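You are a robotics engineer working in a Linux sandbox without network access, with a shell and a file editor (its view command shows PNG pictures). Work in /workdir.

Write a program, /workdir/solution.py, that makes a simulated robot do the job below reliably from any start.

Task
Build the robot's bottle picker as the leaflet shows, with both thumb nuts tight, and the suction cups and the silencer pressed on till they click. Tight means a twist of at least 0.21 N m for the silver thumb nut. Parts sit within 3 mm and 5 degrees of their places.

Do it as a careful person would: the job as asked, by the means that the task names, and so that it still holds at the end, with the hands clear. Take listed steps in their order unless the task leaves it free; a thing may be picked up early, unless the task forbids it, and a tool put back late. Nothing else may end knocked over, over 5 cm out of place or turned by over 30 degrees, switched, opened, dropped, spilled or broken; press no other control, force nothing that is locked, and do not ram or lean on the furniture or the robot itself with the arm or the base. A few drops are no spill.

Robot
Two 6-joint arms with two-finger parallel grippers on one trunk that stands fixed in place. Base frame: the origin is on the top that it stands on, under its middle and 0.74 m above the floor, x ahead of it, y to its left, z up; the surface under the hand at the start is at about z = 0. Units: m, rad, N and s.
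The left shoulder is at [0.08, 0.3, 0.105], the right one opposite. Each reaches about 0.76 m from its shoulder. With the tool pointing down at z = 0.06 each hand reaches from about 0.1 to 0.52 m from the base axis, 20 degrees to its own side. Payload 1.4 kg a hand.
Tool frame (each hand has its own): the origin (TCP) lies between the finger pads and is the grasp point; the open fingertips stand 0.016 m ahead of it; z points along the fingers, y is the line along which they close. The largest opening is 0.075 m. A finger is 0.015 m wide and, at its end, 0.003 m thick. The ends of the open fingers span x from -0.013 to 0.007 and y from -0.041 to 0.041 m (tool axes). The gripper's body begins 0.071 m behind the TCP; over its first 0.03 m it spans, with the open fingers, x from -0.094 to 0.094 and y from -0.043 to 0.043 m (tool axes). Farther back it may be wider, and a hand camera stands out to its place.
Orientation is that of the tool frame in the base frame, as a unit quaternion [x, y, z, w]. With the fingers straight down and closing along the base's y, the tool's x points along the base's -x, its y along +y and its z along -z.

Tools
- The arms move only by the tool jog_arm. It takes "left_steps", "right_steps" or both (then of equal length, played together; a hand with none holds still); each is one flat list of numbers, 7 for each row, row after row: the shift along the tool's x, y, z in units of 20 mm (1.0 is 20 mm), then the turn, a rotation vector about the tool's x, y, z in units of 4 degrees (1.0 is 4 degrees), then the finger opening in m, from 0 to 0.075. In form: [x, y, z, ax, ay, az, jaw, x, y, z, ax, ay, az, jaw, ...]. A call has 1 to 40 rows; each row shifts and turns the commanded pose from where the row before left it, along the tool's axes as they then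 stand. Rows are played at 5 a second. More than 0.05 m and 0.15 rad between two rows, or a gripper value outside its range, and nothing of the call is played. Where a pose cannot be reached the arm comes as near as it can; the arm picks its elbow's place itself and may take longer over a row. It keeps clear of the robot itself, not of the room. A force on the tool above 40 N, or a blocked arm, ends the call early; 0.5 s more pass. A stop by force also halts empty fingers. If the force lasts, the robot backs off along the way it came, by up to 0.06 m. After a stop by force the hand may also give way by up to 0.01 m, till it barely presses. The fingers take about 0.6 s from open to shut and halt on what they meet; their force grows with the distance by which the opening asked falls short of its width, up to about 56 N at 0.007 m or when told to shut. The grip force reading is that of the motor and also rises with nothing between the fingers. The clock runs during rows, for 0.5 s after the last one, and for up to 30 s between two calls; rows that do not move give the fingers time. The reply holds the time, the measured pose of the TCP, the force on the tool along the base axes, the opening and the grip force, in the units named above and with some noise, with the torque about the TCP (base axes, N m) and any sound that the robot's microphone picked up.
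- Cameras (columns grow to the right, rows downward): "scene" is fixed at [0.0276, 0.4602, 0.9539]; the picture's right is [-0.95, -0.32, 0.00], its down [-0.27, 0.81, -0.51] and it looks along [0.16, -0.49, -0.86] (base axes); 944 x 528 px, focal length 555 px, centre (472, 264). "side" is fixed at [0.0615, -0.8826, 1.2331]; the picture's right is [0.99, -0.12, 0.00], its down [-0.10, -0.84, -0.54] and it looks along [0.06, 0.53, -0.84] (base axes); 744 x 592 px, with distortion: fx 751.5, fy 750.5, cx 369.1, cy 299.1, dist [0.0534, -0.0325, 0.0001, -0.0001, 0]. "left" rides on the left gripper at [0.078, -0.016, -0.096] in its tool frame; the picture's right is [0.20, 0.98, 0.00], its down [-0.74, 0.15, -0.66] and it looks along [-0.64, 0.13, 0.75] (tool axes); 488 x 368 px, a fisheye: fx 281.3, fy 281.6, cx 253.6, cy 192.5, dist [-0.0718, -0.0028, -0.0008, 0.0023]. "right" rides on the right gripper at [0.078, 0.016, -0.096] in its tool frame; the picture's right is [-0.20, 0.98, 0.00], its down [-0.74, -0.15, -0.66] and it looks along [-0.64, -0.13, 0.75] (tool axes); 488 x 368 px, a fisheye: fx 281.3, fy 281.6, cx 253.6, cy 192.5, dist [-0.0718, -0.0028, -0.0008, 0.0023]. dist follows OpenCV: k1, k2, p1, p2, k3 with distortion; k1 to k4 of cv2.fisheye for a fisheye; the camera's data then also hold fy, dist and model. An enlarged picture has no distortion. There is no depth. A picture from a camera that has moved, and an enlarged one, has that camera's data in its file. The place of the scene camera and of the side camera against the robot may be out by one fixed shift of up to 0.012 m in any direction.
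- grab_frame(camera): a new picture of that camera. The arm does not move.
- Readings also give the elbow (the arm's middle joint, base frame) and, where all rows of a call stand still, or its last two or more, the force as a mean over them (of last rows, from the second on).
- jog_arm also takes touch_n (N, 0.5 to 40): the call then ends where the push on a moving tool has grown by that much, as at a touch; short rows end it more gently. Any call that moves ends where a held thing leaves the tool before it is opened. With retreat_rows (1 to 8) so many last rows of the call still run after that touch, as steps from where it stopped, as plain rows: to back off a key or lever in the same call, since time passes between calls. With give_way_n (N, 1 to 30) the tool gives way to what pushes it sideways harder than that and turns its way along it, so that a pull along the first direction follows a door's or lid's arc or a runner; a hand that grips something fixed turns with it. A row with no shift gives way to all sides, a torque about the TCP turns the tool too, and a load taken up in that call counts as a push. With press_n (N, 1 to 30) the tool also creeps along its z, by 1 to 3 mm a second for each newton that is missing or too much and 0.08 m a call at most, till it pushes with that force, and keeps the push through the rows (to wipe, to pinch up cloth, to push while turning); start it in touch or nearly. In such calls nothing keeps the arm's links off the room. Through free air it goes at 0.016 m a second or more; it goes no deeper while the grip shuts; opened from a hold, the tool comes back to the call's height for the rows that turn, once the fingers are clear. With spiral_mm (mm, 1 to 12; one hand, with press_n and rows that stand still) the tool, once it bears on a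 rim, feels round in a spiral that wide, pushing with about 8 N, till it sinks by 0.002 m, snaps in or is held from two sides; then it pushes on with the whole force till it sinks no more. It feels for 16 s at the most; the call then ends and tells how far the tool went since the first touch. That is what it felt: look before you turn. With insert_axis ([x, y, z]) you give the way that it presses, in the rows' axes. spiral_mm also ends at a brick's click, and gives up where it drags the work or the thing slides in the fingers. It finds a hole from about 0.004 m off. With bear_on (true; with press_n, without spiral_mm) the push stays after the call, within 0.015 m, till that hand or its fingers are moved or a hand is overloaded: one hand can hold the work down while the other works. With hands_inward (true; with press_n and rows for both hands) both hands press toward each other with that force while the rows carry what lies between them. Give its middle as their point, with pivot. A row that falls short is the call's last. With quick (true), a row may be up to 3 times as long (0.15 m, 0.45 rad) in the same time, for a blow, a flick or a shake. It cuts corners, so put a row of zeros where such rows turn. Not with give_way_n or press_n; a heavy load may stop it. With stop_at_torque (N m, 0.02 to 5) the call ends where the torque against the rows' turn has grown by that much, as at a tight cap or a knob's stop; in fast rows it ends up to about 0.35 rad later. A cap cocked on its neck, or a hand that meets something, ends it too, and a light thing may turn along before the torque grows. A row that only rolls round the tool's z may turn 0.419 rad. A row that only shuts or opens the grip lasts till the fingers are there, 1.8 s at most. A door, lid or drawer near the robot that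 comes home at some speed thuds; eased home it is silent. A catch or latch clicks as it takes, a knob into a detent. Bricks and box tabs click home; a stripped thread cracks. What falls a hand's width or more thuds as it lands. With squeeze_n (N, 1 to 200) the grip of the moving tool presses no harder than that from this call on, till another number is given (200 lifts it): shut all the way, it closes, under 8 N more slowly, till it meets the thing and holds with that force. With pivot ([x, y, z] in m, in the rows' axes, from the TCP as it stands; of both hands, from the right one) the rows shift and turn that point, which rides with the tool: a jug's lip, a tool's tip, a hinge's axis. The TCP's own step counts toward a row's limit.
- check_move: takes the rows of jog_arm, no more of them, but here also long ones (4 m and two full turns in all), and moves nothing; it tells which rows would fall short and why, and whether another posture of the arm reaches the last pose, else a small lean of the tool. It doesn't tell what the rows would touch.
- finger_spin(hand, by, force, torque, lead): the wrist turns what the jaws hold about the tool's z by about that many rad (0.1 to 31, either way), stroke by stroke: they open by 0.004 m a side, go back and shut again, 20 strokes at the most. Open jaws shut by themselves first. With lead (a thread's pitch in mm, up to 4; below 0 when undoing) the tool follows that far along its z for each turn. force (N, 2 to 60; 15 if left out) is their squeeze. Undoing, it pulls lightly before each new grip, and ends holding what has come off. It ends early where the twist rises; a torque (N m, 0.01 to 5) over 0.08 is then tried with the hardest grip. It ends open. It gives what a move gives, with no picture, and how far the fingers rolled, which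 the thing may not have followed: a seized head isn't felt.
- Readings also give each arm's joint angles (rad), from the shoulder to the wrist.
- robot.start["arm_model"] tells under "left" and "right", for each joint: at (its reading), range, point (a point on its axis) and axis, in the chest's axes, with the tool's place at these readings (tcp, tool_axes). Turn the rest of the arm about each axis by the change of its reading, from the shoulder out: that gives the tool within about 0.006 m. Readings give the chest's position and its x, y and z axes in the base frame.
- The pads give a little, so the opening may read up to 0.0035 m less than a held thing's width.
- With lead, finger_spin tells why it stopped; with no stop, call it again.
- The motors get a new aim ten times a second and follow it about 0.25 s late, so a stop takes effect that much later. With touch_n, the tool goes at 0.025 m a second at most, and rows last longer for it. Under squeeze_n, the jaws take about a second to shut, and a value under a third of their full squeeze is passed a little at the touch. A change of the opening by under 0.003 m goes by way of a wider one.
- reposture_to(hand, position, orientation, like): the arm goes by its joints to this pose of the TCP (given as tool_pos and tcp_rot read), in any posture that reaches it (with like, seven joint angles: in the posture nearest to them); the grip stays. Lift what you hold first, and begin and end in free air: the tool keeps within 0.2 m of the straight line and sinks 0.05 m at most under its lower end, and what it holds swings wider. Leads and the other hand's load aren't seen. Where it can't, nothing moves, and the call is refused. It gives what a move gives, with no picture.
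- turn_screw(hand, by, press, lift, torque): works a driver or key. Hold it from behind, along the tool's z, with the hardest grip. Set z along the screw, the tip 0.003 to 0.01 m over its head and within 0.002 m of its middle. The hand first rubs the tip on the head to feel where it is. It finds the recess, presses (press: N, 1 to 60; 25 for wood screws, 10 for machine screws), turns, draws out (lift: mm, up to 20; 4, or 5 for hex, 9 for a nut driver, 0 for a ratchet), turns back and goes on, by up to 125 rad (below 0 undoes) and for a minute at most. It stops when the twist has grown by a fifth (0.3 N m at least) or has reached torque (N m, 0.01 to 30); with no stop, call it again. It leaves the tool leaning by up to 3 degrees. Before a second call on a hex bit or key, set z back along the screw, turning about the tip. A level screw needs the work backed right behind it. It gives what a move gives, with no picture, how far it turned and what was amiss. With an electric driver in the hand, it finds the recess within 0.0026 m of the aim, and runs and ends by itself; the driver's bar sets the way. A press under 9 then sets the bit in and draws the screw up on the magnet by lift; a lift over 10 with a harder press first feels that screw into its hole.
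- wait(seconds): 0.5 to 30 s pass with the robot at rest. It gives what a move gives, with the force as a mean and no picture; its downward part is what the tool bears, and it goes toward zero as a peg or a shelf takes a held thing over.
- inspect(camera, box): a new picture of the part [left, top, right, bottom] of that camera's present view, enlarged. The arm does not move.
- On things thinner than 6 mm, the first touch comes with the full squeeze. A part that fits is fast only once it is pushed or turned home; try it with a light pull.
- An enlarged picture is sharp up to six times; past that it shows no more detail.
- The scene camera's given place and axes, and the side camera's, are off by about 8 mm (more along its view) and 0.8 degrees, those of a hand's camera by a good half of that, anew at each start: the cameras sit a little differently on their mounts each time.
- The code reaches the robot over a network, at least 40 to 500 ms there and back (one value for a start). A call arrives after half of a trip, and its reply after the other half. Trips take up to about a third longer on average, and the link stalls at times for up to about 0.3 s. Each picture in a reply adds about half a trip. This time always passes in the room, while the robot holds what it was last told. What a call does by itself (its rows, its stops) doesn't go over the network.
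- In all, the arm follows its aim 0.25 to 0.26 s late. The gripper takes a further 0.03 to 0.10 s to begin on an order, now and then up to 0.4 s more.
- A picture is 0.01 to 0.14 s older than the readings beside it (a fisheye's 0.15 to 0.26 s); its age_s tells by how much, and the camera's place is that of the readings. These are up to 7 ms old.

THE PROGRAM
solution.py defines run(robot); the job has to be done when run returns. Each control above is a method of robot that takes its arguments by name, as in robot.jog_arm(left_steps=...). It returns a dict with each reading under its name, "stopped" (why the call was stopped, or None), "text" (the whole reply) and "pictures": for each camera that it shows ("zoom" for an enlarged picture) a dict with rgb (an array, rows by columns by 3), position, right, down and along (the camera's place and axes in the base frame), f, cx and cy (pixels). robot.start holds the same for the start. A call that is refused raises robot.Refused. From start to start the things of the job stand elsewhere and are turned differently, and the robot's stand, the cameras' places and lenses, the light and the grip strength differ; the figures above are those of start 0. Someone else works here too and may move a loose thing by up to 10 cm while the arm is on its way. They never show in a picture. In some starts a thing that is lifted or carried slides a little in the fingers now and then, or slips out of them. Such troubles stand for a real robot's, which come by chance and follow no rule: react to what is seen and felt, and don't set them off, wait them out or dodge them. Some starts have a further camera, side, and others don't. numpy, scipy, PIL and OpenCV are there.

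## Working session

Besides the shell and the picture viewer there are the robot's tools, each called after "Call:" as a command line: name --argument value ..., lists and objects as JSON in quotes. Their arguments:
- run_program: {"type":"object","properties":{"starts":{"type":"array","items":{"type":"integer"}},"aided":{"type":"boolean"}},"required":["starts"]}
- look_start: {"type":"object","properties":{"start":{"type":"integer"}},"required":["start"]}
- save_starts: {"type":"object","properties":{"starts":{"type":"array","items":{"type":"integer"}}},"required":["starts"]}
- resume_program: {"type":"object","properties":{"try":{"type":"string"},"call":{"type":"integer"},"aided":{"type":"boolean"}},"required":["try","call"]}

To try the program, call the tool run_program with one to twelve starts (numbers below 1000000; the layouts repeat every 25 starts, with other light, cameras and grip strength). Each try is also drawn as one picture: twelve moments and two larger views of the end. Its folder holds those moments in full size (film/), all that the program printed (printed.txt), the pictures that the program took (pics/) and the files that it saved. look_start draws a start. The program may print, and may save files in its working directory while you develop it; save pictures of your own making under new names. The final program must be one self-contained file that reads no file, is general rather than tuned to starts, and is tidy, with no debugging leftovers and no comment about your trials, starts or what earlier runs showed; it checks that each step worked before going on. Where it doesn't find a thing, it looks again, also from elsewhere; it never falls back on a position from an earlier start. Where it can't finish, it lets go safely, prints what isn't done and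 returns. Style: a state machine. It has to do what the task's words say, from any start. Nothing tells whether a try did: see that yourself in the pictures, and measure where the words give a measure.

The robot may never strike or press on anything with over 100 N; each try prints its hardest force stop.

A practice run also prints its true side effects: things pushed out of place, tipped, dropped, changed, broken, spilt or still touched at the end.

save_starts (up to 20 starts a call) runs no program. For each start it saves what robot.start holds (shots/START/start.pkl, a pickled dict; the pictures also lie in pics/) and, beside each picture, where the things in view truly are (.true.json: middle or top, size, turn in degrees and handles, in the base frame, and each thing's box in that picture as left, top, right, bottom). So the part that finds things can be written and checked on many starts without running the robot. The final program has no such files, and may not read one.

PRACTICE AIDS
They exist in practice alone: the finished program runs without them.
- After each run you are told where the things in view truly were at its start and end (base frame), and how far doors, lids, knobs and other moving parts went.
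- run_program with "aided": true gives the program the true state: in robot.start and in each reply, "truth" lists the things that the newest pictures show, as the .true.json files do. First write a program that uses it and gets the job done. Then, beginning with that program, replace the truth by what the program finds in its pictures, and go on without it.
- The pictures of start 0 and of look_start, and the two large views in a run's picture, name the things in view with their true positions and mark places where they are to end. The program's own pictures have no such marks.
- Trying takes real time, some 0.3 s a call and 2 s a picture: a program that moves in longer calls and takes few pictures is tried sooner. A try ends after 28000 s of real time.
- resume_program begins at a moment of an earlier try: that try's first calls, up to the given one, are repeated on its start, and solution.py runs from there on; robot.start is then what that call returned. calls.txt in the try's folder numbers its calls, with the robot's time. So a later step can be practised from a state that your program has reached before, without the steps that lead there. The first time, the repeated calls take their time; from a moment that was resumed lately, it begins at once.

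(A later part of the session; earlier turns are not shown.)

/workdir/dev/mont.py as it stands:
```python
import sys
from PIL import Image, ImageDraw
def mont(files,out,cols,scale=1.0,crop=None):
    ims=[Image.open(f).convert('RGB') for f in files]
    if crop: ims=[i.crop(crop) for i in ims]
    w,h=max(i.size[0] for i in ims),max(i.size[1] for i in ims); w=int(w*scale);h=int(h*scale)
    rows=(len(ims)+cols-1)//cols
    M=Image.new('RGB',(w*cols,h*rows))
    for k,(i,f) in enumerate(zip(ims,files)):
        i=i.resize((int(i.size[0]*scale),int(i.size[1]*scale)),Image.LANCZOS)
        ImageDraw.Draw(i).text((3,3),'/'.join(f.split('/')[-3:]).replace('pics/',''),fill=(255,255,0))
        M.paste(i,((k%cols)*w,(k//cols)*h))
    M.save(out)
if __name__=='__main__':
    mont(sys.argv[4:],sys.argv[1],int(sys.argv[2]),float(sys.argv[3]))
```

Call:
run_program --starts '[2,3]' --aided true

```text
start 2: the program ran to its end; ended at 4 s after 15 calls; force stops 0; side effects: none; picture: runs/003_start2/film.png
truly, at the start (base frame, m): cup stem middle [0.29, -0.055, 0.027], turned -30.0 degrees; cup stem middle [0.453, 0.228, 0.027], turned 97.0 degrees; cup stem middle [0.432, 0.168, 0.009], turned -81.0 degrees; cup stem middle [0.388, 0.269, 0.027], turned -103.0 degrees; cup stem middle [0.092, -0.157, 0.027], turned -59.0 degrees; cup stem middle [0.423, 0.001, 0.027], turned -90.0 degrees; keeper plate middle [0.23, -0.15, 0.016], turned -90.0 degrees; suction cup middle [0.329, -0.561, 0.014], turned -131.0 degrees; suction cup middle [0.158, -0.164, 0.014], turned 87.0 degrees; suction cup middle [0.384, -0.271, 0.014], turned -153.0 degrees; suction cup middle [0.411, -0.408, 0.014], turned 93.0 degrees; suction cup middle [0.134, -0.407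, 0.014], turned -15.0 degrees; suction cup middle [0.128, -0.579, 0.014], turned 162.0 degrees; silver thumb nut middle [0.175, -0.099, 0.008], turned 125.0 degrees; silver thumb nut middle [0.178, -0.294, 0.008], turned -96.0 degrees; exhaust silencer middle [0.18, -0.019, 0.026], turned 116.0 degrees
truly, at the end (base frame, m): cup stem middle [0.29, -0.055, 0.027], turned -30.0 degrees; cup stem middle [0.453, 0.228, 0.027], turned 97.0 degrees; cup stem middle [0.432, 0.168, 0.009], turned -81.0 degrees; cup stem middle [0.388, 0.269, 0.027], turned -103.0 degrees; cup stem middle [0.092, -0.157, 0.027], turned -59.0 degrees; cup stem middle [0.423, 0.001, 0.027], turned -90.0 degrees; keeper plate middle [0.23, -0.15, 0.016], turned -90.0 degrees; suction cup middle [0.329, -0.561, 0.014], turned -131.0 degrees; suction cup middle [0.158, -0.164, 0.014], turned 87.0 degrees; suction cup middle [0.384, -0.271, 0.014], turned -153.0 degrees; suction cup middle [0.411, -0.408, 0.014], turned 93.0 degrees; suction cup middle [0.134, -0.407, 0.014], turned -15.0 degrees; suction cup middle [0.128, -0.579, 0.014], turned 162.0 degrees; silver thumb nut middle [0.175, -0.099, 0.008], turned 125.0 degrees; silver thumb nut middle [0.178, -0.294, 0.008], turned -96.0 degrees; exhaust silencer middle [0.18, -0.019, 0.026], turned 116.0 degrees
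 pose from here)', 'left hand would fall short': 'row 1, 2 (row 1: joint 4 at its end (1 is at the shoulder); short by 0.078 m and 0.0 rad; no clear posture reaches the last pose from here)', 'truth': [{'name': 'cup stem', 'centre': [0.29, -0.055, 0.027], 'size': [0.022, 0.022, 0.054], 'yaw': -30.0, 'tilt': 0, 'foot_top_z': [0.0, 0.055]}, {'name': 'cup stem', 'centre': [0.453, 0.228, 0.027], 'size': [0.022, 0.022, 0.054], 'yaw': 97.0, 'tilt': 0, 'foot_top_z': [0.0, 0.055]}, {'name': 'cup stem', 'centre': [0.432, 0.168, 0.009], 'size': [0.022, 0.022, 0.054], 'yaw': -81.0, 'tilt': 98, 'foot_top_z': [-0.01, 0.028]}, {'name': 'cup stem', 'centre': [0.388, 0.269, 0.027], 'size': [0.022, 0.022, 0.054], 'yaw': -103.0, 'tilt': 0, 'foot_top_z': [0.0, 0.055]}, {'name': 'cup stem', 'centre': [0.092, -0.157, 0.027], 'size': [0.022, 0.022, 0.054], 'yaw': -59.0, 'tilt': 0, 'foot_top_z': [0.0, 0.055]}, {'name': 'cup stem', 'centre': [0.423, 0.001, 0.027], 'size': [0.022, 0.022, 0.054], 'yaw': -90.0, 'tilt': 0, 'foot_top_z': [0.0, 0.055]}, {'name': 'keeper plate', 'centre': [0.23, -0.15, 0.016], 'size': [0.386, 0.04, 0.008], 'yaw': -90.0, 'tilt': 0, 'foot_top_z': [0.012, 0.02]}, {'name': 'suction cup', 'centre': [0.329, -0.561, 0.014], 'size': [0.041, 0.039, 0.027], 'yaw': -131.0, 'tilt': 0, 'foot_top_z': [0.0, 0.027]}, {'name': 'suction cup', 'centre': [0.158, -0.164, 0.014], 'size': [0.041, 0.039, 0.027], 'yaw': 87.0, 'tilt': 0, 'foot_top_z': [0.0, 0.027]}, {'name': 'suction cup', 'centre': [0.384, -0.271, 0.014], 'size': [0.041, 0.039, 0.027], 'yaw': -153.0, 'tilt': 0, 'foot_top_z': [0.0, 0.027]}, {'name': 'suction cup', 'centre': [0.411, -0.408, 0.014], 'size': [0.041, 0.039, 0.027], 'yaw': 93.0, 'tilt': 0, 'foot_top_z': [0.0, 0.027]}, {'name': 'suction cup', 'centre': [0.134, -0.407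, 0.014], 'size': [0.041, 0.039, 0.027], 'yaw': -15.0, 'tilt': 0, 'foot_top_z': [0.0, 0.027]}, {'name': 'suction cup', 'centre': [0.128, -0.579, 0.014], 'size': [0.041, 0.039, 0.027], 'yaw': 162.0, 'tilt': 0, 'foot_top_z': [0.0, 0.027]}, {'name': 'silver thumb nut', 'centre': [0.175, -0.099, 0.008], 'size': [0.028, 0.028, 0.016], 'yaw': 125.0, 'tilt': 0, 'foot_top_z': [0.0, 0.016]}, {'name': 'silver thumb nut', 'centre': [0.178, -0.294, 0.008], 'size': [0.028, 0.028, 0.016], 'yaw': -96.0, 'tilt': 0, 'foot_top_z': [0.0, 0.016]}, {'name': 'exhaust silencer', 'centre': [0.18, -0.019, 0.026], 'size': [0.018, 0.018, 0.051], 'yaw': 116.0, 'tilt': 0, 'foot_top_z': [0.0, 0.051]}], 'pictures': {}}

start 3: the program ran to its end; ended at 10 s after 16 calls; force stops 0; side effects: none; picture: runs/003_start3/film.png
truly, at the start (base frame, m): cup stem middle [0.212, 0.161, 0.016], turned -58.0 degrees; cup stem middle [0.166, 0.075, 0.009], turned 73.0 degrees; cup stem middle [0.364, -0.093, 0.027], turned 3.0 degrees; cup stem middle [0.475, 0.127, 0.027], turned 49.0 degrees; cup stem middle [0.392, -0.195, 0.027], turned -148.0 degrees; cup stem middle [-0.004, -0.129, 0.027], turned 67.0 degrees; keeper plate middle [0.18, -0.2, 0.016], turned -90.0 degrees; suction cup middle [0.393, -0.699, 0.014], turned 180.0 degrees; suction cup middle [0.005, -0.43, 0.014], turned -104.0 degrees; suction cup middle [0.341, -0.359, 0.014], turned 62.0 degrees; suction cup middle [0.384, -0.431, 0.014], turned 19.0 degrees; suction cup middle [0.093, -0.55, 0.014], turned 140.0 degrees; suction cup middle [0.394, -0.511, 0.014], turned -62.0 degrees; silver thumb nut middle [0.008, 0.1, 0.008], turned 112.0 degrees; silver thumb nut middle [0.203, -0.439, 0.008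], turned -60.0 degrees; exhaust silencer middle [0.404, 0.142, 0.026], turned 95.0 degrees
truly, at the end (base frame, m): cup stem middle [0.212, 0.161, 0.016], turned -58.0 degrees; cup stem middle [0.166, 0.075, 0.009], turned 73.0 degrees; cup stem middle [0.364, -0.093, 0.027], turned 3.0 degrees; cup stem middle [0.475, 0.127, 0.027], turned 49.0 degrees; cup stem middle [0.392, -0.195, 0.027], turned -148.0 degrees; cup stem middle [-0.004, -0.129, 0.027], turned 67.0 degrees; keeper plate middle [0.18, -0.2, 0.016], turned -90.0 degrees; suction cup middle [0.393, -0.699, 0.014], turned 180.0 degrees; suction cup middle [0.005, -0.43, 0.014], turned -104.0 degrees; suction cup middle [0.341, -0.359, 0.014], turned 62.0 degrees; suction cup middle [0.384, -0.431, 0.014], turned 19.0 degrees; suction cup middle [0.093, -0.55, 0.014], turned 140.0 degrees; suction cup middle [0.394, -0.511, 0.014], turned -62.0 degrees; silver thumb nut middle [0.008, 0.1, 0.008], turned 112.0 degrees; silver thumb nut middle [0.203, -0.439, 0.008], turned -60.0 degrees; exhaust silencer middle [0.404, 0.142, 0.026], turned 95.0 degrees
 last pose from here)', 'left hand would fall short': 'row 1, 2 (row 1: joint 4 at its end (1 is at the shoulder); short by 0.065 m and 0.0 rad; no clear posture reaches the last pose from here)', 'truth': [{'name': 'cup stem', 'centre': [0.212, 0.161, 0.016], 'size': [0.022, 0.022, 0.054], 'yaw': -58.0, 'tilt': 64, 'foot_top_z': [-0.009, 0.042]}, {'name': 'cup stem', 'centre': [0.166, 0.075, 0.009], 'size': [0.022, 0.022, 0.054], 'yaw': 73.0, 'tilt': 98, 'foot_top_z': [-0.01, 0.028]}, {'name': 'cup stem', 'centre': [0.364, -0.093, 0.027], 'size': [0.022, 0.022, 0.054], 'yaw': 3.0, 'tilt': 0, 'foot_top_z': [0.0, 0.055]}, {'name': 'cup stem', 'centre':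 [0.475, 0.127, 0.027], 'size': [0.022, 0.022, 0.054], 'yaw': 49.0, 'tilt': 0, 'foot_top_z': [0.0, 0.055]}, {'name': 'cup stem', 'centre': [0.392, -0.195, 0.027], 'size': [0.022, 0.022, 0.054], 'yaw': -148.0, 'tilt': 0, 'foot_top_z': [0.0, 0.055]}, {'name': 'cup stem', 'centre': [-0.004, -0.129, 0.027], 'size': [0.022, 0.022, 0.054], 'yaw': 67.0, 'tilt': 0, 'foot_top_z': [0.0, 0.055]}, {'name': 'keeper plate', 'centre': [0.18, -0.2, 0.016], 'size': [0.386, 0.04, 0.008], 'yaw': -90.0, 'tilt': 0, 'foot_top_z': [0.012, 0.02]}, {'name': 'suction cup', 'centre': [0.393, -0.699, 0.014], 'size': [0.041, 0.039, 0.027], 'yaw': 180.0, 'tilt': 0, 'foot_top_z': [0.0, 0.027]}, {'name': 'suction cup', 'centre': [0.005, -0.43, 0.014], 'size': [0.041, 0.039, 0.027], 'yaw': -104.0, 'tilt': 0, 'foot_top_z': [0.0, 0.027]}, {'name': 'suction cup', 'centre': [0.341, -0.359, 0.014], 'size': [0.041, 0.039, 0.027], 'yaw': 62.0, 'tilt': 0, 'foot_top_z': [0.0, 0.027]}, {'name': 'suction cup', 'centre': [0.384, -0.431, 0.014], 'size': [0.041, 0.039, 0.027], 'yaw': 19.0, 'tilt': 0, 'foot_top_z': [0.0, 0.027]}, {'name': 'suction cup', 'centre': [0.093, -0.55, 0.014], 'size': [0.041, 0.039, 0.027], 'yaw': 140.0, 'tilt': 0, 'foot_top_z': [0.0, 0.027]}, {'name': 'suction cup', 'centre': [0.394, -0.511, 0.014], 'size': [0.041, 0.039, 0.027], 'yaw': -62.0, 'tilt': 0, 'foot_top_z': [0.0, 0.027]}, {'name': 'silver thumb nut', 'centre': [0.008, 0.1, 0.008], 'size': [0.028, 0.028, 0.016], 'yaw': 112.0, 'tilt': 0, 'foot_top_z': [0.0, 0.016]}, {'name': 'silver thumb nut', 'centre': [0.203, -0.439, 0.008], 'size': [0.028, 0.028, 0.016], 'yaw': -60.0, 'tilt': 0, 'foot_top_z': [0.0, 0.016]}, {'name': 'exhaust silencer', 'centre': [0.404, 0.142, 0.026], 'size': [0.018, 0.018, 0.051], 'yaw': 95.0, 'tilt': 0, 'foot_top_z':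 [0.0, 0.051]}], 'pictures': {}}
```

```bash
cd /workdir; cut -c1-400 runs/003_start2/printed.txt; ls runs/003_start2/pics runs/003_start3/pics | grep png | tr '\n' ' '; python3 - <<'EOF'
import sys; sys.path.insert(0,'dev')
from mont import mont
mont([f'runs/003_start2/pics/00{i}_zoom.png' for i in range(2,9)]+[f'runs/003_start3/pics/00{i}_zoom.png' for i in (1,2,4,5,7)],'pics/m1.png',4,0.9,(222,30,722,500))
EOF
```

```text
[0.432, 0.168, 0.009] 6.00 times; it has an f, cx and cy of its own 1.3563671112060547
[0.092, -0.157, 0.027] 6.00 times; it has an f, cx and cy of its own 1.0412445068359375
[0.158, -0.164, 0.014] 6.00 times; it has an f, cx and cy of its own 1.0839753150939941
[0.175, -0.099, 0.008] 6.00 times; it has an f, cx and cy of its own 1.0868804454803467
[0.18, -0.019, 0.026] 6.00 times; it has an f, cx and cy of its own 1.0865223407745361
[0.33, 0.0, 0.04] 6.00 times; it has an f, cx and cy of its own 1.1493539810180664
[0.35, -0.15, 0.04] 6.00 times; it has an f, cx and cy of its own 1.1118874549865723
[0.23, 0.0, 0.02] 6.00 times; it has an f, cx and cy of its own 1.0114383697509766
dict_keys(['stopped', 'text', '6.00 times; it has an f, cx and cy of its own', 'truth', 'pictures'])
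taken dict_keys(['stopped', 'text', 'taken', 'truth', 'pictures'])
2.14 times; it has an f, cx and cy of its own {'position': array([0.32  , 0.2813, 0.2274]), 'right': array([-0.207 ,  0.9783, -0.0055]), 'down': array([0.7341, 0.159 , 0.6602]), 'along': array([ 0.6468,  0.1326, -0.7511]), 'f': 603.1, 'cx': 253.7, 'cy': 338.6, 'age_s': 0.167, 'rgb': (488, 488, 3)}
1.05 times; it has an f, cx and cy of its own {'position': array([0.32  , 0.2813, 0.2274]), 'right': array([-0.207 ,  0.9783, -0.0055]), 'down': array([0.7341, 0.159 , 0.6602]), 'along': array([ 0.6468,  0.1326, -0.7511]), 'f': 296.6, 'cx': 635.9, 'cy': 635.9, 'age_s': 0.181, 'rgb': (488, 488, 3)}
[0.3987, 0.2971, 0.1319] 1.8 dict_keys([]) 0.8712315559387207
[0.3987, 0.2971, 0.1319] 2.8 dict_keys([]) 0.7819032669067383
[0.3987, 0.2971, 0.1319] 3.8 dict_keys([]) 0.7539420127868652
t: 3.8
left_tool_pos: [0.3987, 0.2971, 0.1319]
left_tcp_rot: [-0.002, 1.0, -0.002, 0.003]
left_force: [0.2, -0.4, -0.7]
left_mean force: [0.08, 0.26, 0.15]
left_ft_torque: [0.03, 0.02, 0.0]
left_width: 0.0749
left_grip_force: 0.0
left_joint angles: [0.005, 0.433, 0.0, 1.269, 1.435, 1.566, 0.009]
left_elbow: [0.1906, 0.2998, 0.3452]
right_tool_pos: [0.4, -0.2968, 0.1306]
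right_tcp_rot: [0.002, 1.0, 0.003, 0.004]
right_force: [-0.1, 0.2, -0.4]
right_mean force: [-0.03, -0.14, 0.13]
right_ft_torque: [-0.01, 0.0, -0.02]
right_width: 0.075
right_grip_force: 0.1
right_joint angles: [0.005, 0.435, 0.0, 1.271, 1.429, 1.564, 0.009]
right_elbow: [0.1895, -0.2987, 0.3448]
left joints allow a turn about the tool's z of: [2.094, -2.094]
chest position: [-0.0003, 0.0001, 0.1051]
chest axes: [[1.0, 0.0, 0.0], [0.0, 1.0, 0.0], [0.0, 0.0, 1.0]]
{'stopped': None, 'text': 'left hand would fall short: row 1, 2 (row 1: joint 4 at its end (1 is at the shoulder); short by 0.078 m and 0.0 rad; no clear posture reaches the last pose from here)', 'left hand would fall short': 'row 1, 2 (row 1: joint 4 at its end (1 is at the shoulder); short by 0.078 m and 0.0 rad; no clear posture reaches the last pose from here)', 'truth': [{'name': 'cup stem',
000_left.png 000_right.png 000_scene.png 000_side.png 001_zoom.png 002_zoom.png 003_zoom.png 004_zoom.png 005_zoom.png 006_zoom.png 007_zoom.png 008_zoom.png 009_left.png 010_zoom.png 011_zoom.png 000_left.png 000_right.png 000_scene.png 000_side.png 001_zoom.png 002_zoom.png 003_zoom.png 004_zoom.png 005_zoom.png 006_zoom.png 007_zoom.png 008_zoom.png 009_zoom.png 010_left.png 012_zoom.png 013_zoom.png 
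```

View /workdir/pics/m1.png

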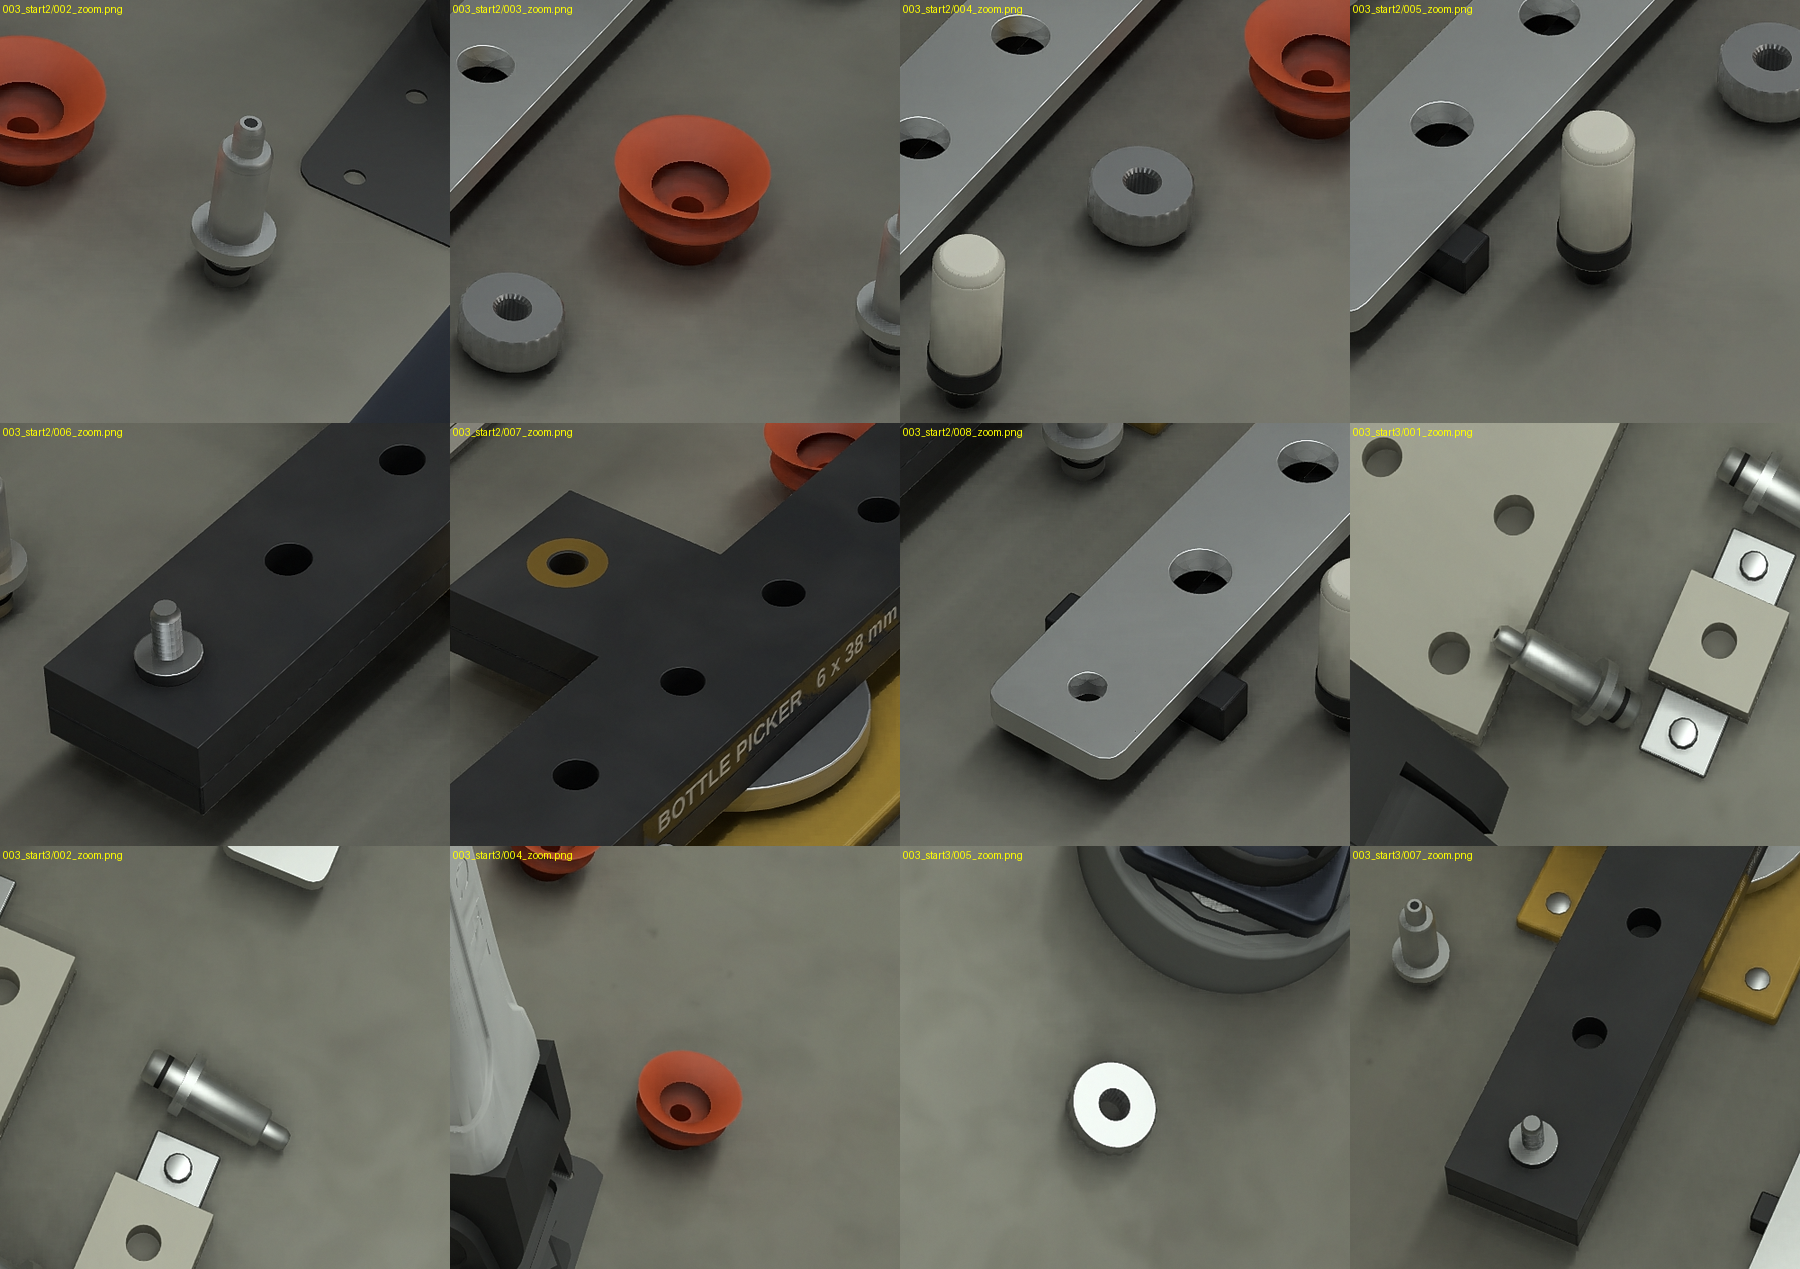

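```bash
cd /workdir; python3 - <<'EOF'
import pickle,numpy as np
from scipy.spatial.transform import Rotation as Rot
np.set_printoptions(precision=4,suppress=True,linewidth=150)
for side in ('left','right'):
  acc=[]
  for s in range(12):
    m=pickle.load(open(f'shots/{s}/start.pkl','rb'))['arm_model'][side]
    q0=np.array([0,0,0,np.pi/2,np.pi/2,np.pi/2,0])
    P=np.array(m['point']+[m['tcp']]);A=np.array(m['axis']);TA=np.array(m['tool_axes'])
    for j in range(7):
        if j==2: continue
        R=Rot.from_rotvec(A[j]/np.linalg.norm(A[j])*(q0[j]-m['at'][j])).as_matrix()
        P[j+1:]=(P[j+1:]-P[j])@R.T+P[j];A[j+1:]=A[j+1:]@R.T;TA=TA@R.T
    acc.append(np.vstack([P,A,TA]))
  print(side);print(np.hstack([np.mean(acc,0),np.std(acc,0)]))
EOF
```

```text
left
[[ 0.06    0.3    -0.0409  0.      0.      0.    ]
 [ 0.08    0.3    -0.      0.      0.      0.    ]
 [ 0.08    0.3    -0.      0.      0.      0.    ]
 [ 0.08    0.3     0.264   0.      0.      0.    ]
 [ 0.325   0.3     0.324   0.      0.      0.    ]
 [ 0.3645  0.3     0.25    0.      0.      0.    ]
 [ 0.325   0.3     0.2147  0.      0.      0.    ]
 [ 0.281   0.3     0.0837  0.      0.      0.    ]
 [ 0.      0.     -1.      0.      0.      0.    ]
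 [ 0.      1.      0.      0.0001  0.      0.    ]
 [ 0.      0.      0.      0.      0.      0.    ]
 [ 0.      1.     -0.      0.0001  0.      0.    ]
 [ 0.      1.     -0.      0.0001  0.      0.    ]
 [ 1.     -0.     -0.      0.      0.0001  0.0001]
 [ 0.     -0.      1.      0.0001  0.      0.    ]
 [-1.     -0.      0.      0.      0.0001  0.0001]
 [ 0.      1.      0.      0.0001  0.      0.    ]
 [-0.      0.     -1.      0.0001  0.      0.    ]]
right
[[ 0.06   -0.3    -0.0409  0.      0.      0.    ]
 [ 0.08   -0.3    -0.      0.      0.      0.    ]
 [ 0.08   -0.3    -0.      0.      0.      0.    ]
 [ 0.08   -0.3     0.264   0.      0.      0.    ]
 [ 0.325  -0.3     0.324   0.      0.      0.    ]
 [ 0.3645 -0.3     0.25    0.      0.      0.    ]
 [ 0.325  -0.3     0.2147  0.      0.      0.    ]
 [ 0.281  -0.3     0.0837  0.      0.      0.    ]
 [ 0.      0.      1.      0.      0.      0.    ]
 [ 0.      1.      0.      0.0001  0.      0.    ]
 [ 0.      0.      0.      0.      0.      0.    ]
 [ 0.      1.     -0.      0.0001  0.      0.    ]
 [ 0.      1.     -0.      0.0001  0.      0.    ]
 [-1.      0.      0.      0.      0.0001  0.0001]
 [-0.      0.     -1.      0.0001  0.0001  0.    ]
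 [-1.      0.      0.0001  0.      0.0001  0.0001]
 [ 0.      1.     -0.      0.0001  0.      0.0001]
 [-0.      0.     -1.      0.0001  0.0001  0.    ]]
```

```bash
cd /workdir; mkdir -p src exp; cat > dev/base0.py <<'EOF'
import numpy as np, cv2, pickle, time
from scipy.spatial.transform import Rotation as Rot
np.set_printoptions(precision=4,suppress=True,linewidth=170)
SIDE={'left':1.0,'right':-1.0}
DOWN=np.diag([-1.,1.,-1.])
LOW=np.array([-2.55,-1.50,-1.50,-3.07,-1.50,-2.03]); HIGH=np.array([2.55,2.03,1.45,-0.04,1.50,2.03])
def rx(a): c,s=np.cos(a),np.sin(a); return np.array([[1,0,0],[0,c,-s],[0,s,c]])
def ry(a): c,s=np.cos(a),np.sin(a); return np.array([[c,0,s],[0,1,0],[-s,0,c]])
def rz(a): c,s=np.cos(a),np.sin(a); return np.array([[c,-s,0],[s,c,0],[0,0,1]])
def rexp(v): return cv2.Rodrigues(np.asarray(v,float))[0]
def rlog(R): return Rot.from_matrix(R).as_rotvec()
def pose(R,p):
    T=np.eye(4);T[:3,:3]=R;T[:3,3]=p;return T
def inv(T): return pose(T[:3,:3].T,-T[:3,:3].T@T[:3,3])
def root(h): return np.array([0.06,0.3*SIDE[h],0.105])
def canon(h,q):
    s=SIDE[h];return np.array([-s*q[0],q[1],q[3]-np.pi/2,q[4]-np.pi/2,s*(q[5]-np.pi/2),s*q[6]])
def chain(h,a):
    R=np.eye(3);p=root(h);P=[];A=[]
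    for f,ax,off,x in zip((rz,ry,ry,ry,rx,rz),(2,1,1,1,0,2),([.02,0,0],[0,0,.264],[.245,0,.06],[0,0,-.074],[0,0,0],[-.044,0,-.1663]),a):
        P.append(p);A.append(R[:,ax]);R=R@f(x);p=p+R@off
    return pose(R@DOWN,p),np.array(P),np.array(A)
def fk(h,a): return chain(h,a)[0]
def ik(h,T):
    R=T[:3,:3]@DOWN; w=T[:3,3]-R@[-.044,0,-.1663]-root(h)
    a1=np.arctan2(w[1],w[0]); M=rz(-a1)@R
    a5=np.arcsin(np.clip(-M[1,2],-1,1)); ph=np.arctan2(M[0,2],M[2,2]); a6=np.arctan2(M[1,0],M[1,1])
    r=np.hypot(w[0],w[1])-.02+.074*np.sin(ph); z=w[2]+.074*np.cos(ph)
    d=np.hypot(r,z);L1=.264;L2=np.hypot(.245,.06)
    if not 0.03<d<L1+L2-1e-4: return None
    a2=np.arctan2(r,z)-np.arccos((L1*L1+d*d-L2*L2)/(2*L1*d))
    a3=np.pi-np.arccos((L1*L1+L2*L2-d*d)/(2*L1*L2))-np.arctan2(.245,.06)
    return np.array([a1,a2,a3,ph-a2-a3,a5,a6])
def margin(h,T):
    a=ik(h,T)
    return -1 if a is None else min((a-LOW).min(),(HIGH-a).min())
def down(p,yaw=0,pitch=0,roll=0): return pose(rz(yaw)@ry(pitch)@rx(roll)@DOWN,p)
def meas(r,h): return pose(Rot.from_quat(r[h+'_tcp_rot']).as_matrix(),r[h+'_tool_pos'])
def rows(A,B,jaw,step=0.03,turn=0.12,n=None):
    dp=B[:3,3]-A[:3,3];dr=rlog(A[:3,:3].T@B[:3,:3])
    n=n or max(1,int(np.ceil(max(np.linalg.norm(dp)/step,np.linalg.norm(dr)/turn))))
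    out=[];R=A[:3,:3]
    for i in range(n):
        out.append([*(R.T@dp/n/0.02),*(np.degrees(dr/n)/4),jaw]);R=R@rexp(dr/n)
    return out
def flat(r): return [float(x) for row in r for x in row]
class Log:
    def __init__(s,robot):
        s.r=robot;s.start=robot.start;s.Refused=robot.Refused;s.n=0;s.f=open('log.pkl','wb');s.put('start',{},robot.start)
    def put(s,name,kw,r):
        d={k:v for k,v in r.items() if k!='pictures'}
        d['pictures']={c:{k:v for k,v in p.items() if k!='rgb'} for c,p in r.get('pictures',{}).items()}
        pickle.dump((s.n,name,kw,d,getattr(s,'tag',None) if 'tag' in s.__dict__ else None,time.time()),s.f);s.f.flush()
    def __getattr__(s,name):
        def f(**kw):
            s.n+=1;r=getattr(s.r,name)(**kw);s.put(name,kw,r);return r
        return f
def load(run):
    f=open(f'/workdir/runs/{run}/log.pkl','rb');L=[]
    while True:
        try:L.append(pickle.load(f))
        except EOFError:return L
class Arm:
    def __init__(s,robot,h):
        s.r=robot;s.h=h;s.cmd=meas(robot.start,h);s.jaw=.075;s.last=robot.start
    def go(s,T,jaw=None,rest=1,step=.03,turn=.12,**kw):
        if jaw is not None:s.jaw=jaw
        rw=rows(s.cmd,T,s.jaw,step,turn)+[[0]*6+[s.jaw]]*rest
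        s.r.tag=(s.h,T)
        s.last=s.r.jog_arm(**{s.h+'_steps':flat(rw)},**kw);s.cmd=T
        return s.last
    @property
    def T(s): return meas(s.last,s.h)
EOF
cat > exp/e1.py <<'EOF'
def run(robot):
    robot=Log(robot)
    a=Arm(robot,'left')
    def show(t):
        print(t,'err',(a.T[:3,3]-a.cmd[:3,3])*1e3,np.degrees(rlog(a.T[:3,:3]@a.cmd[:3,:3].T)).round(2),'dq',(canon(a.h,a.last[a.h+'_joint angles'])-ik(a.h,a.cmd)).round(3),a.last[a.h+'_force'],a.last['t'],a.last['stopped'])
    for p in ([.3,.2,.14],[.3,.2,.14],[.3,.1,.14],[.3,.2,.14],[.4,.3,.134],[.3,.3,.134],[.3,.3,.09],[.3,.3,.134],[.4,.3,.134],[.3,.2,.14]):
        a.go(down(p));show(p)
    for ax in range(3):
        for d in [1]*6+[-1]*6:
            T=a.cmd.copy();T[ax,3]+=d*.001;a.go(T,rest=0);show((ax,d))
EOF
cat dev/base0.py exp/e1.py > solution.py
cd dev; python3 - <<'EOF'
from base0 import *
d=pickle.load(open('../shots/0/start.pkl','rb'))
for h in SIDE:
    a=canon(h,d[h+'_joint angles']);print(a,fk(h,a)[:3,3],ik(h,meas(d,h)))
EOF
```

```text
[-0.005   0.436  -0.3158 -0.1238 -0.0038  0.01  ] [0.3988 0.2972 0.134 ] [-0.0046  0.4348 -0.3144 -0.1244 -0.004   0.0106]
[ 0.003   0.435  -0.3018 -0.1358  0.0048 -0.01  ] [ 0.3987 -0.2977  0.1309] [ 0.0032  0.4324 -0.2994 -0.1371  0.006  -0.0093]
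```

Call:
run_program --starts '[0]'

```text
start 0: the program ran to its end; ended at 59 s after 46 calls; force stops 0; side effects: none; picture: runs/004_start0/film.png
truly, at the start (base frame, m): cup stem middle [0.174, 0.203, 0.027], turned -23.0 degrees; cup stem middle [0.439, 0.091, 0.027], turned 93.0 degrees; cup stem middle [0.108, 0.146, 0.027], turned 88.0 degrees; cup stem middle [0.111, -0.007, 0.027], turned 45.0 degrees; cup stem middle [0.43, 0.313, 0.027], turned 26.0 degrees; cup stem middle [0.234, 0.357, 0.027], turned -108.0 degrees; keeper plate middle [0.23, -0.05, 0.016], turned -90.0 degrees; suction cup middle [0.456, -0.295, 0.014], turned -176.0 degrees; suction cup middle [0.243, -0.549, 0.014], turned 97.0 degrees; suction cup middle [0.35, -0.451, 0.014], turned -30.0 degrees; suction cup middle [0.144, -0.071, 0.014], turned 141.0 degrees; suction cup middle [0.402, -0.231, 0.014], turned -88.0 degrees; suction cup middle [0.376, -0.31, 0.014], turned 66.0 degrees; silver thumb nut middle [0.383, 0.153, 0.008], turned -97.0 degrees; silver thumb nut middle [0.29, -0.386, 0.008], turned -110.0 degrees; exhaust silencer middle [0.416, 0.051, 0.026], turned 44.0 degrees
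truly, at the end (base frame, m): cup stem middle [0.174, 0.203, 0.027], turned -23.0 degrees; cup stem middle [0.439, 0.091, 0.027], turned 93.0 degrees; cup stem middle [0.108, 0.146, 0.027], turned 88.0 degrees; cup stem middle [0.111, -0.007, 0.027], turned 45.0 degrees; cup stem middle [0.43, 0.313, 0.027], turned 26.0 degrees; cup stem middle [0.234, 0.357, 0.027], turned -108.0 degrees; keeper plate middle [0.23, -0.05, 0.016], turned -90.0 degrees; suction cup middle [0.456, -0.295, 0.014], turned -176.0 degrees; suction cup middle [0.243, -0.549, 0.014], turned 97.0 degrees; suction cup middle [0.35, -0.451, 0.014], turned -30.0 degrees; suction cup middle [0.144, -0.071, 0.014], turned 141.0 degrees; suction cup middle [0.402, -0.231, 0.014], turned -88.0 degrees; suction cup middle [0.376, -0.31, 0.014], turned 66.0 degrees; silver thumb nut middle [0.383, 0.153, 0.008], turned -97.0 degrees; silver thumb nut middle [0.29, -0.386, 0.008], turned -110.0 degrees; exhaust silencer middle [0.416, 0.051, 0.026], turned 44.0 degrees
7 -0.006  0.007 -0.002  0.006] [-0.1, 0.1, -0.4] 36.2 None
(1, 1) err [-0.1 -1.2 -0.4] [0.11 0.34 0.23] dq [-0.002  0.007 -0.005  0.005 -0.002  0.007] [0.6, -0.6, 0.0] 37.3 None
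(1, 1) err [ 0.2 -1.   0. ] [0.   0.34 0.34] dq [-0.001  0.007 -0.006  0.005 -0.002  0.006] [-0.1, -0.9, 1.3] 38.4 None
(1, -1) err [ 0.  -0.5 -0.1] [0.   0.34 0.23] dq [-0.     0.005 -0.005  0.005 -0.002  0.003] [1.3, 0.1, 0.1] 39.5 None
(1, -1) err [ 0.   0.1 -0.1] [0.   0.34 0.11] dq [ 0.001  0.004 -0.004  0.005 -0.002  0.   ] [0.7, -0.5, -0.6] 40.7 None
(1, -1) err [-0.4  0.  -0.4] [ 0.    0.34 -0.11] dq [ 0.001  0.003 -0.002  0.005 -0.002 -0.001] [0.2, -0.2, -0.2] 41.8 None
(1, -1) err [-0.8  0.3 -0.2] [ 0.    0.34 -0.23] dq [ 0.     0.002 -0.001  0.004 -0.002 -0.004] [0.0, 1.3, -0.1] 43.0 None
(1, -1) err [-0.8  0.7  0.1] [ 0.    0.34 -0.23] dq [ 0.002  0.003 -0.001  0.004 -0.002 -0.003] [0.6, 0.0, 0.2] 44.1 None
(1, -1) err [-0.7  0.6  0.1] [ 0.    0.34 -0.23] dq [ 0.002  0.001 -0.001  0.004 -0.002 -0.006] [-0.1, 0.9, 0.2] 45.2 None
(2, 1) err [0.4 0.1 0.1] [-0.11  0.11 -0.23] dq [ 0.002  0.002 -0.003  0.002 -0.002 -0.006] [-1.8, 0.2, -1.0] 46.4 None
(2, 1) err [-0.1 -0.2 -0.4] [ 0.    0.11 -0.23] dq [-0.     0.002  0.    -0.001 -0.002 -0.004] [-0.1, 0.0, 0.2] 47.6 None
(2, 1) err [ 0.8 -0.3 -0.2] [-0.11  0.   -0.23] dq [-0.     0.002 -0.002 -0.001 -0.002 -0.004] [-0.5, 0.2, -0.6] 48.7 None
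(2, 1) err [ 0.3 -0.2 -0.1] [-0.11  0.   -0.23] dq [-0.     0.001 -0.002  0.    -0.002 -0.004] [-0.4, 0.3, -1.1] 49.8 None
(2, 1) err [ 0.9 -0.3 -0. ] [-0.11  0.   -0.23] dq [-0.     0.003 -0.003 -0.001 -0.002 -0.004] [-0.7, 0.2, -1.5] 50.9 None
(2, 1) err [ 0.2 -0.1 -0.4] [ 0.    0.11 -0.23] dq [-0.     0.003 -0.003  0.001 -0.002 -0.004] [-0.4, -0.2, -0.6] 52.0 None
(2, -1) err [ 0.4 -0.2  0.5] [ 0.    0.11 -0.23] dq [-0.     0.003 -0.007  0.005 -0.002 -0.004] [-0.2, 0.7, 0.5] 53.2 None
(2, -1) err [0.  0.1 0.9] [ 0.    0.23 -0.23] dq [-0.     0.003 -0.007  0.007 -0.002 -0.004] [0.7, -0.1, 0.1] 54.3 None
(2, -1) err [-0.6  0.4  0.7] [ 0.    0.34 -0.11] dq [ 0.002  0.004 -0.004  0.007 -0.002 -0.004] [0.4, -0.4, 0.9] 55.4 None
(2, -1) err [-0.2  0.7  1. ] [ 0.    0.34 -0.11] dq [ 0.004  0.004 -0.007  0.008 -0.002 -0.004] [0.4, -0.1, 0.9] 56.6 None
(2, -1) err [-0.3  0.1  0.8] [ 0.    0.34 -0.23] dq [-0.     0.004 -0.006  0.007 -0.002 -0.004] [0.6, 0.2, 0.1] 57.8 None
(2, -1) err [-0.8  0.4 -0.3] [ 0.11  0.46 -0.23] dq [-0.     0.002 -0.001  0.006 -0.002 -0.004] [-0.4, -0.8, 0.1] 58.9 None
```

```bash
cd /workdir; cat runs/004_start0/printed.txt; ls runs/004_start0
```

```text
[0.3, 0.2, 0.14] err [ 0.7  0.  -0.2] [-0.11  0.34 -0.23] dq [ 0.002  0.008 -0.007  0.004 -0.004 -0.007] [0.4, -0.1, 0.1] 2.0 None
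[0.3, 0.2, 0.14] err [ 0.6  0.  -0.2] [-0.11  0.34 -0.23] dq [ 0.002  0.008 -0.007  0.004 -0.004 -0.007] [0.9, 0.4, 0.3] 3.3 None
[0.3, 0.1, 0.14] err [ 0.4 -0.9  0. ] [-0.34  0.11 -0.23] dq [ 0.001  0.003 -0.001 -0.001 -0.005 -0.005] [-1.5, -0.1, -0.7] 5.2 None
[0.3, 0.2, 0.14] err [-0.7  0.4 -0.1] [0.11 0.46 0.34] dq [ 0.002  0.004 -0.003  0.006 -0.002  0.005] [0.8, -0.4, 0.5] 7.1 None
[0.4, 0.3, 0.134] err [ 0.1 -0.1  0.3] [ 0.11 -0.23  0.46] dq [-0.    -0.002  0.    -0.002  0.003  0.007] [-1.6, 0.4, -1.4] 9.2 None
[0.3, 0.3, 0.134] err [-0.2  0.   0.3] [0.23 0.34 0.46] dq [-0.     0.006 -0.006  0.007  0.003  0.007] [-0.4, 0.6, 0.2] 11.1 None
[0.3, 0.3, 0.09] err [-0.2  0.6  1.2] [0.23 0.11 0.46] dq [ 0.002  0.    -0.006  0.007  0.003  0.005] [0.4, -0.1, 0.2] 12.7 None
[0.3, 0.3, 0.134] err [ 0.6  0.9 -0.9] [0.23 0.11 0.34] dq [ 0.002  0.004 -0.    -0.002  0.003  0.003] [0.6, 0.0, -0.7] 14.2 None
[0.4, 0.3, 0.134] err [0.8 0.7 0.8] [ 0.23 -0.11  0.23] dq [ 0.002  0.002 -0.007  0.002  0.003  0.003] [-1.1, -1.2, -0.4] 16.1 None
[0.3, 0.2, 0.14] err [0.8 0.2 0.2] [ 0.    0.23 -0.23] dq [ 0.002  0.008 -0.008  0.006 -0.002 -0.007] [1.3, -0.5, 0.4] 18.2 None
(0, 1) err [-0.1  0.5  0.1] [ 0.    0.46 -0.23] dq [ 0.002  0.006 -0.004  0.006 -0.002 -0.005] [-0.2, -0.2, -1.0] 19.3 None
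(0, 1) err [-0.8  0.   0.3] [ 0.    0.34 -0.23] dq [-0.001  0.002 -0.002  0.005 -0.002 -0.003] [-2.6, 0.3, -0.9] 20.5 None
(0, 1) err [-0.6  0.4  0.6] [ 0.    0.23 -0.11] dq [ 0.     0.    -0.002  0.005 -0.002 -0.003] [-0.6, 0.2, -0.1] 21.6 None
(0, 1) err [ 0.1 -0.1  0.3] [ 0.    0.23 -0.11] dq [-0.001  0.004 -0.006  0.004 -0.002 -0.002] [-0.6, 0.5, -0.1] 22.8 None
(0, 1) err [-0.2 -0.6  0.6] [ 0.    0.11 -0.11] dq [ 0.     0.002 -0.004  0.004 -0.002 -0.001] [-0.5, -0.1, 0.2] 23.9 None
(0, 1) err [-0.5 -0.6  0.6] [ 0.    0.11 -0.11] dq [-0.001  0.    -0.001  0.003 -0.002 -0.   ] [-1.0, 0.6, -0.9] 25.0 None
(0, -1) err [ 0.5 -0.4  0.6] [-0.11  0.11 -0.11] dq [ 0.     0.004 -0.006  0.004 -0.002 -0.001] [-0.8, 0.4, 0.3] 26.1 None
(0, -1) err [ 0.6 -0.2  0. ] [ 0.    0.23 -0.11] dq [ 0.001  0.006 -0.006  0.004 -0.002 -0.002] [0.8, -0.6, 1.4] 27.3 None
(0, -1) err [-0.1  0.3 -0.2] [ 0.    0.34 -0.11] dq [ 0.002  0.004 -0.003  0.005 -0.002 -0.002] [1.4, -0.1, 0.4] 28.3 None
(0, -1) err [-0.5 -0.1 -0.4] [ 0.    0.46 -0.23] dq [-0.001  0.004 -0.002  0.005 -0.002 -0.003] [0.8, 0.4, 1.4] 29.5 None
(0, -1) err [ 0.3 -0.2 -0.1] [ 0.    0.34 -0.23] dq [ 0.     0.008 -0.008  0.006 -0.002 -0.004] [0.1, 0.5, -0.8] 30.6 None
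(0, -1) err [ 0.   0.3 -0.2] [ 0.    0.34 -0.23] dq [ 0.002  0.004 -0.005  0.006 -0.002 -0.006] [0.7, -1.3, 1.0] 31.8 None
(1, 1) err [ 0.4  0.2 -0.3] [0.   0.46 0.  ] dq [ 0.002  0.006 -0.004  0.004 -0.002 -0.002] [1.0, -0.1, 0.6] 32.9 None
(1, 1) err [ 0.3 -0.8 -0.3] [0.   0.46 0.  ] dq [-0.001  0.007 -0.006  0.006 -0.002  0.001] [1.3, 0.1, 0.8] 34.0 None
(1, 1) err [ 0.  -0.4 -0.4] [0.11 0.34 0.23] dq [ 0.001  0.006 -0.004  0.005 -0.002  0.003] [0.5, -0.8, 0.5] 35.1 None
(1, 1) err [ 0.  -0.9 -0.2] [0.11 0.34 0.23] dq [-0.     0.007 -0.006  0.007 -0.002  0.006] [-0.1, 0.1, -0.4] 36.2 None
(1, 1) err [-0.1 -1.2 -0.4] [0.11 0.34 0.23] dq [-0.002  0.007 -0.005  0.005 -0.002  0.007] [0.6, -0.6, 0.0] 37.3 None
(1, 1) err [ 0.2 -1.   0. ] [0.   0.34 0.34] dq [-0.001  0.007 -0.006  0.005 -0.002  0.006] [-0.1, -0.9, 1.3] 38.4 None
(1, -1) err [ 0.  -0.5 -0.1] [0.   0.34 0.23] dq [-0.     0.005 -0.005  0.005 -0.002  0.003] [1.3, 0.1, 0.1] 39.5 None
(1, -1) err [ 0.   0.1 -0.1] [0.   0.34 0.11] dq [ 0.001  0.004 -0.004  0.005 -0.002  0.   ] [0.7, -0.5, -0.6] 40.7 None
(1, -1) err [-0.4  0.  -0.4] [ 0.    0.34 -0.11] dq [ 0.001  0.003 -0.002  0.005 -0.002 -0.001] [0.2, -0.2, -0.2] 41.8 None
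(1, -1) err [-0.8  0.3 -0.2] [ 0.    0.34 -0.23] dq [ 0.     0.002 -0.001  0.004 -0.002 -0.004] [0.0, 1.3, -0.1] 43.0 None
(1, -1) err [-0.8  0.7  0.1] [ 0.    0.34 -0.23] dq [ 0.002  0.003 -0.001  0.004 -0.002 -0.003] [0.6, 0.0, 0.2] 44.1 None
(1, -1) err [-0.7  0.6  0.1] [ 0.    0.34 -0.23] dq [ 0.002  0.001 -0.001  0.004 -0.002 -0.006] [-0.1, 0.9, 0.2] 45.2 None
(2, 1) err [0.4 0.1 0.1] [-0.11  0.11 -0.23] dq [ 0.002  0.002 -0.003  0.002 -0.002 -0.006] [-1.8, 0.2, -1.0] 46.4 None
(2, 1) err [-0.1 -0.2 -0.4] [ 0.    0.11 -0.23] dq [-0.     0.002  0.    -0.001 -0.002 -0.004] [-0.1, 0.0, 0.2] 47.6 None
(2, 1) err [ 0.8 -0.3 -0.2] [-0.11  0.   -0.23] dq [-0.     0.002 -0.002 -0.001 -0.002 -0.004] [-0.5, 0.2, -0.6] 48.7 None
(2, 1) err [ 0.3 -0.2 -0.1] [-0.11  0.   -0.23] dq [-0.     0.001 -0.002  0.    -0.002 -0.004] [-0.4, 0.3, -1.1] 49.8 None
(2, 1) err [ 0.9 -0.3 -0. ] [-0.11  0.   -0.23] dq [-0.     0.003 -0.003 -0.001 -0.002 -0.004] [-0.7, 0.2, -1.5] 50.9 None
(2, 1) err [ 0.2 -0.1 -0.4] [ 0.    0.11 -0.23] dq [-0.     0.003 -0.003  0.001 -0.002 -0.004] [-0.4, -0.2, -0.6] 52.0 None
(2, -1) err [ 0.4 -0.2  0.5] [ 0.    0.11 -0.23] dq [-0.     0.003 -0.007  0.005 -0.002 -0.004] [-0.2, 0.7, 0.5] 53.2 None
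(2, -1) err [0.  0.1 0.9] [ 0.    0.23 -0.23] dq [-0.     0.003 -0.007  0.007 -0.002 -0.004] [0.7, -0.1, 0.1] 54.3 None
(2, -1) err [-0.6  0.4  0.7] [ 0.    0.34 -0.11] dq [ 0.002  0.004 -0.004  0.007 -0.002 -0.004] [0.4, -0.4, 0.9] 55.4 None
(2, -1) err [-0.2  0.7  1. ] [ 0.    0.34 -0.11] dq [ 0.004  0.004 -0.007  0.008 -0.002 -0.004] [0.4, -0.1, 0.9] 56.6 None
(2, -1) err [-0.3  0.1  0.8] [ 0.    0.34 -0.23] dq [-0.     0.004 -0.006  0.007 -0.002 -0.004] [0.6, 0.2, 0.1] 57.8 None
(2, -1) err [-0.8  0.4 -0.3] [ 0.11  0.46 -0.23] dq [-0.     0.002 -0.001  0.006 -0.002 -0.004] [-0.4, -0.8, 0.1] 58.9 None
calls.txt
film
film.png
log.pkl
pics
printed.txt
solution.py
```

```bash
cd /workdir; cat > exp/e2.py <<'EOF'
def proj(c,p):
    d=np.array(p)-c['position']; z=d@c['along']
    return np.array([c['cx']+c['f']*(d@c['right'])/z, c['cy']+c['f']*(d@c['down'])/z]), c['f']/z
def run(robot):
    robot=Log(robot)
    kp=np.array([t for t in robot.start['truth'] if 'keeper' in t['name']][0]['centre'])
    rng=np.random.default_rng(1)
    arms={h:Arm(robot,h) for h in SIDE}
    for h,a in arms.items():
        s=SIDE[h]
        a.go(down([.3,.36*s,.15],.2*s));a.go(down([.2,.5*s,.15],.96*s))
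    for cam in ('scene','side'):
        if cam not in robot.start['pictures']: continue
        c=robot.start['pictures'][cam]
        robot.grab_frame(camera=cam)
        U=np.array([proj(c,kp+[x,y,0])[0] for x in (-.04,.2) for y in (-.22,.22)])
        robot.inspect(camera=cam,box=[*U.min(0),*U.max(0)])
    for h,a in arms.items():
        s=SIDE[h]
        a.go(down([.3,.36*s,.15],.2*s))
        for jaw in (0,.03,.075):
            a.go(a.cmd,jaw=jaw,rest=4); robot.grab_frame(camera=h); robot.inspect(camera=h,box=[140,80,370,310])
        n=0
        while n<24:
            p=np.array([rng.uniform(.16,.36),kp[1]+rng.uniform(-.25,.25),rng.uniform(.1,.17)])
            az=np.arctan2(p[1]-.3*s,p[0]-.06)
            T=down(p,az+rng.uniform(-1.3,1.3),rng.uniform(-.25,.3),rng.uniform(-.2,.2))
            if margin(h,T)<0.02: continue
            cp=T[:3,3]+T[:3,:3]@[.078,-.016*s,-.096]; d=T[:3,:3]@[-.4,.1*s,.9]; hit=cp+d*(.03-cp[2])/d[2]
            if abs(hit[0]-kp[0]-.06)>.05 or abs(hit[1]-kp[1])>.15: continue
            if np.linalg.norm(rlog(a.cmd[:3,:3].T@T[:3,:3]))>1.5: continue
            n+=1
            a.go(T,rest=2); robot.grab_frame(camera=h)
        a.go(down([.3,.36*s,.15],.2*s));a.go(down([.2,.5*s,.15],.96*s))
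EOF
cat dev/base0.py exp/e2.py > solution.py
```

```text
(no output)
```

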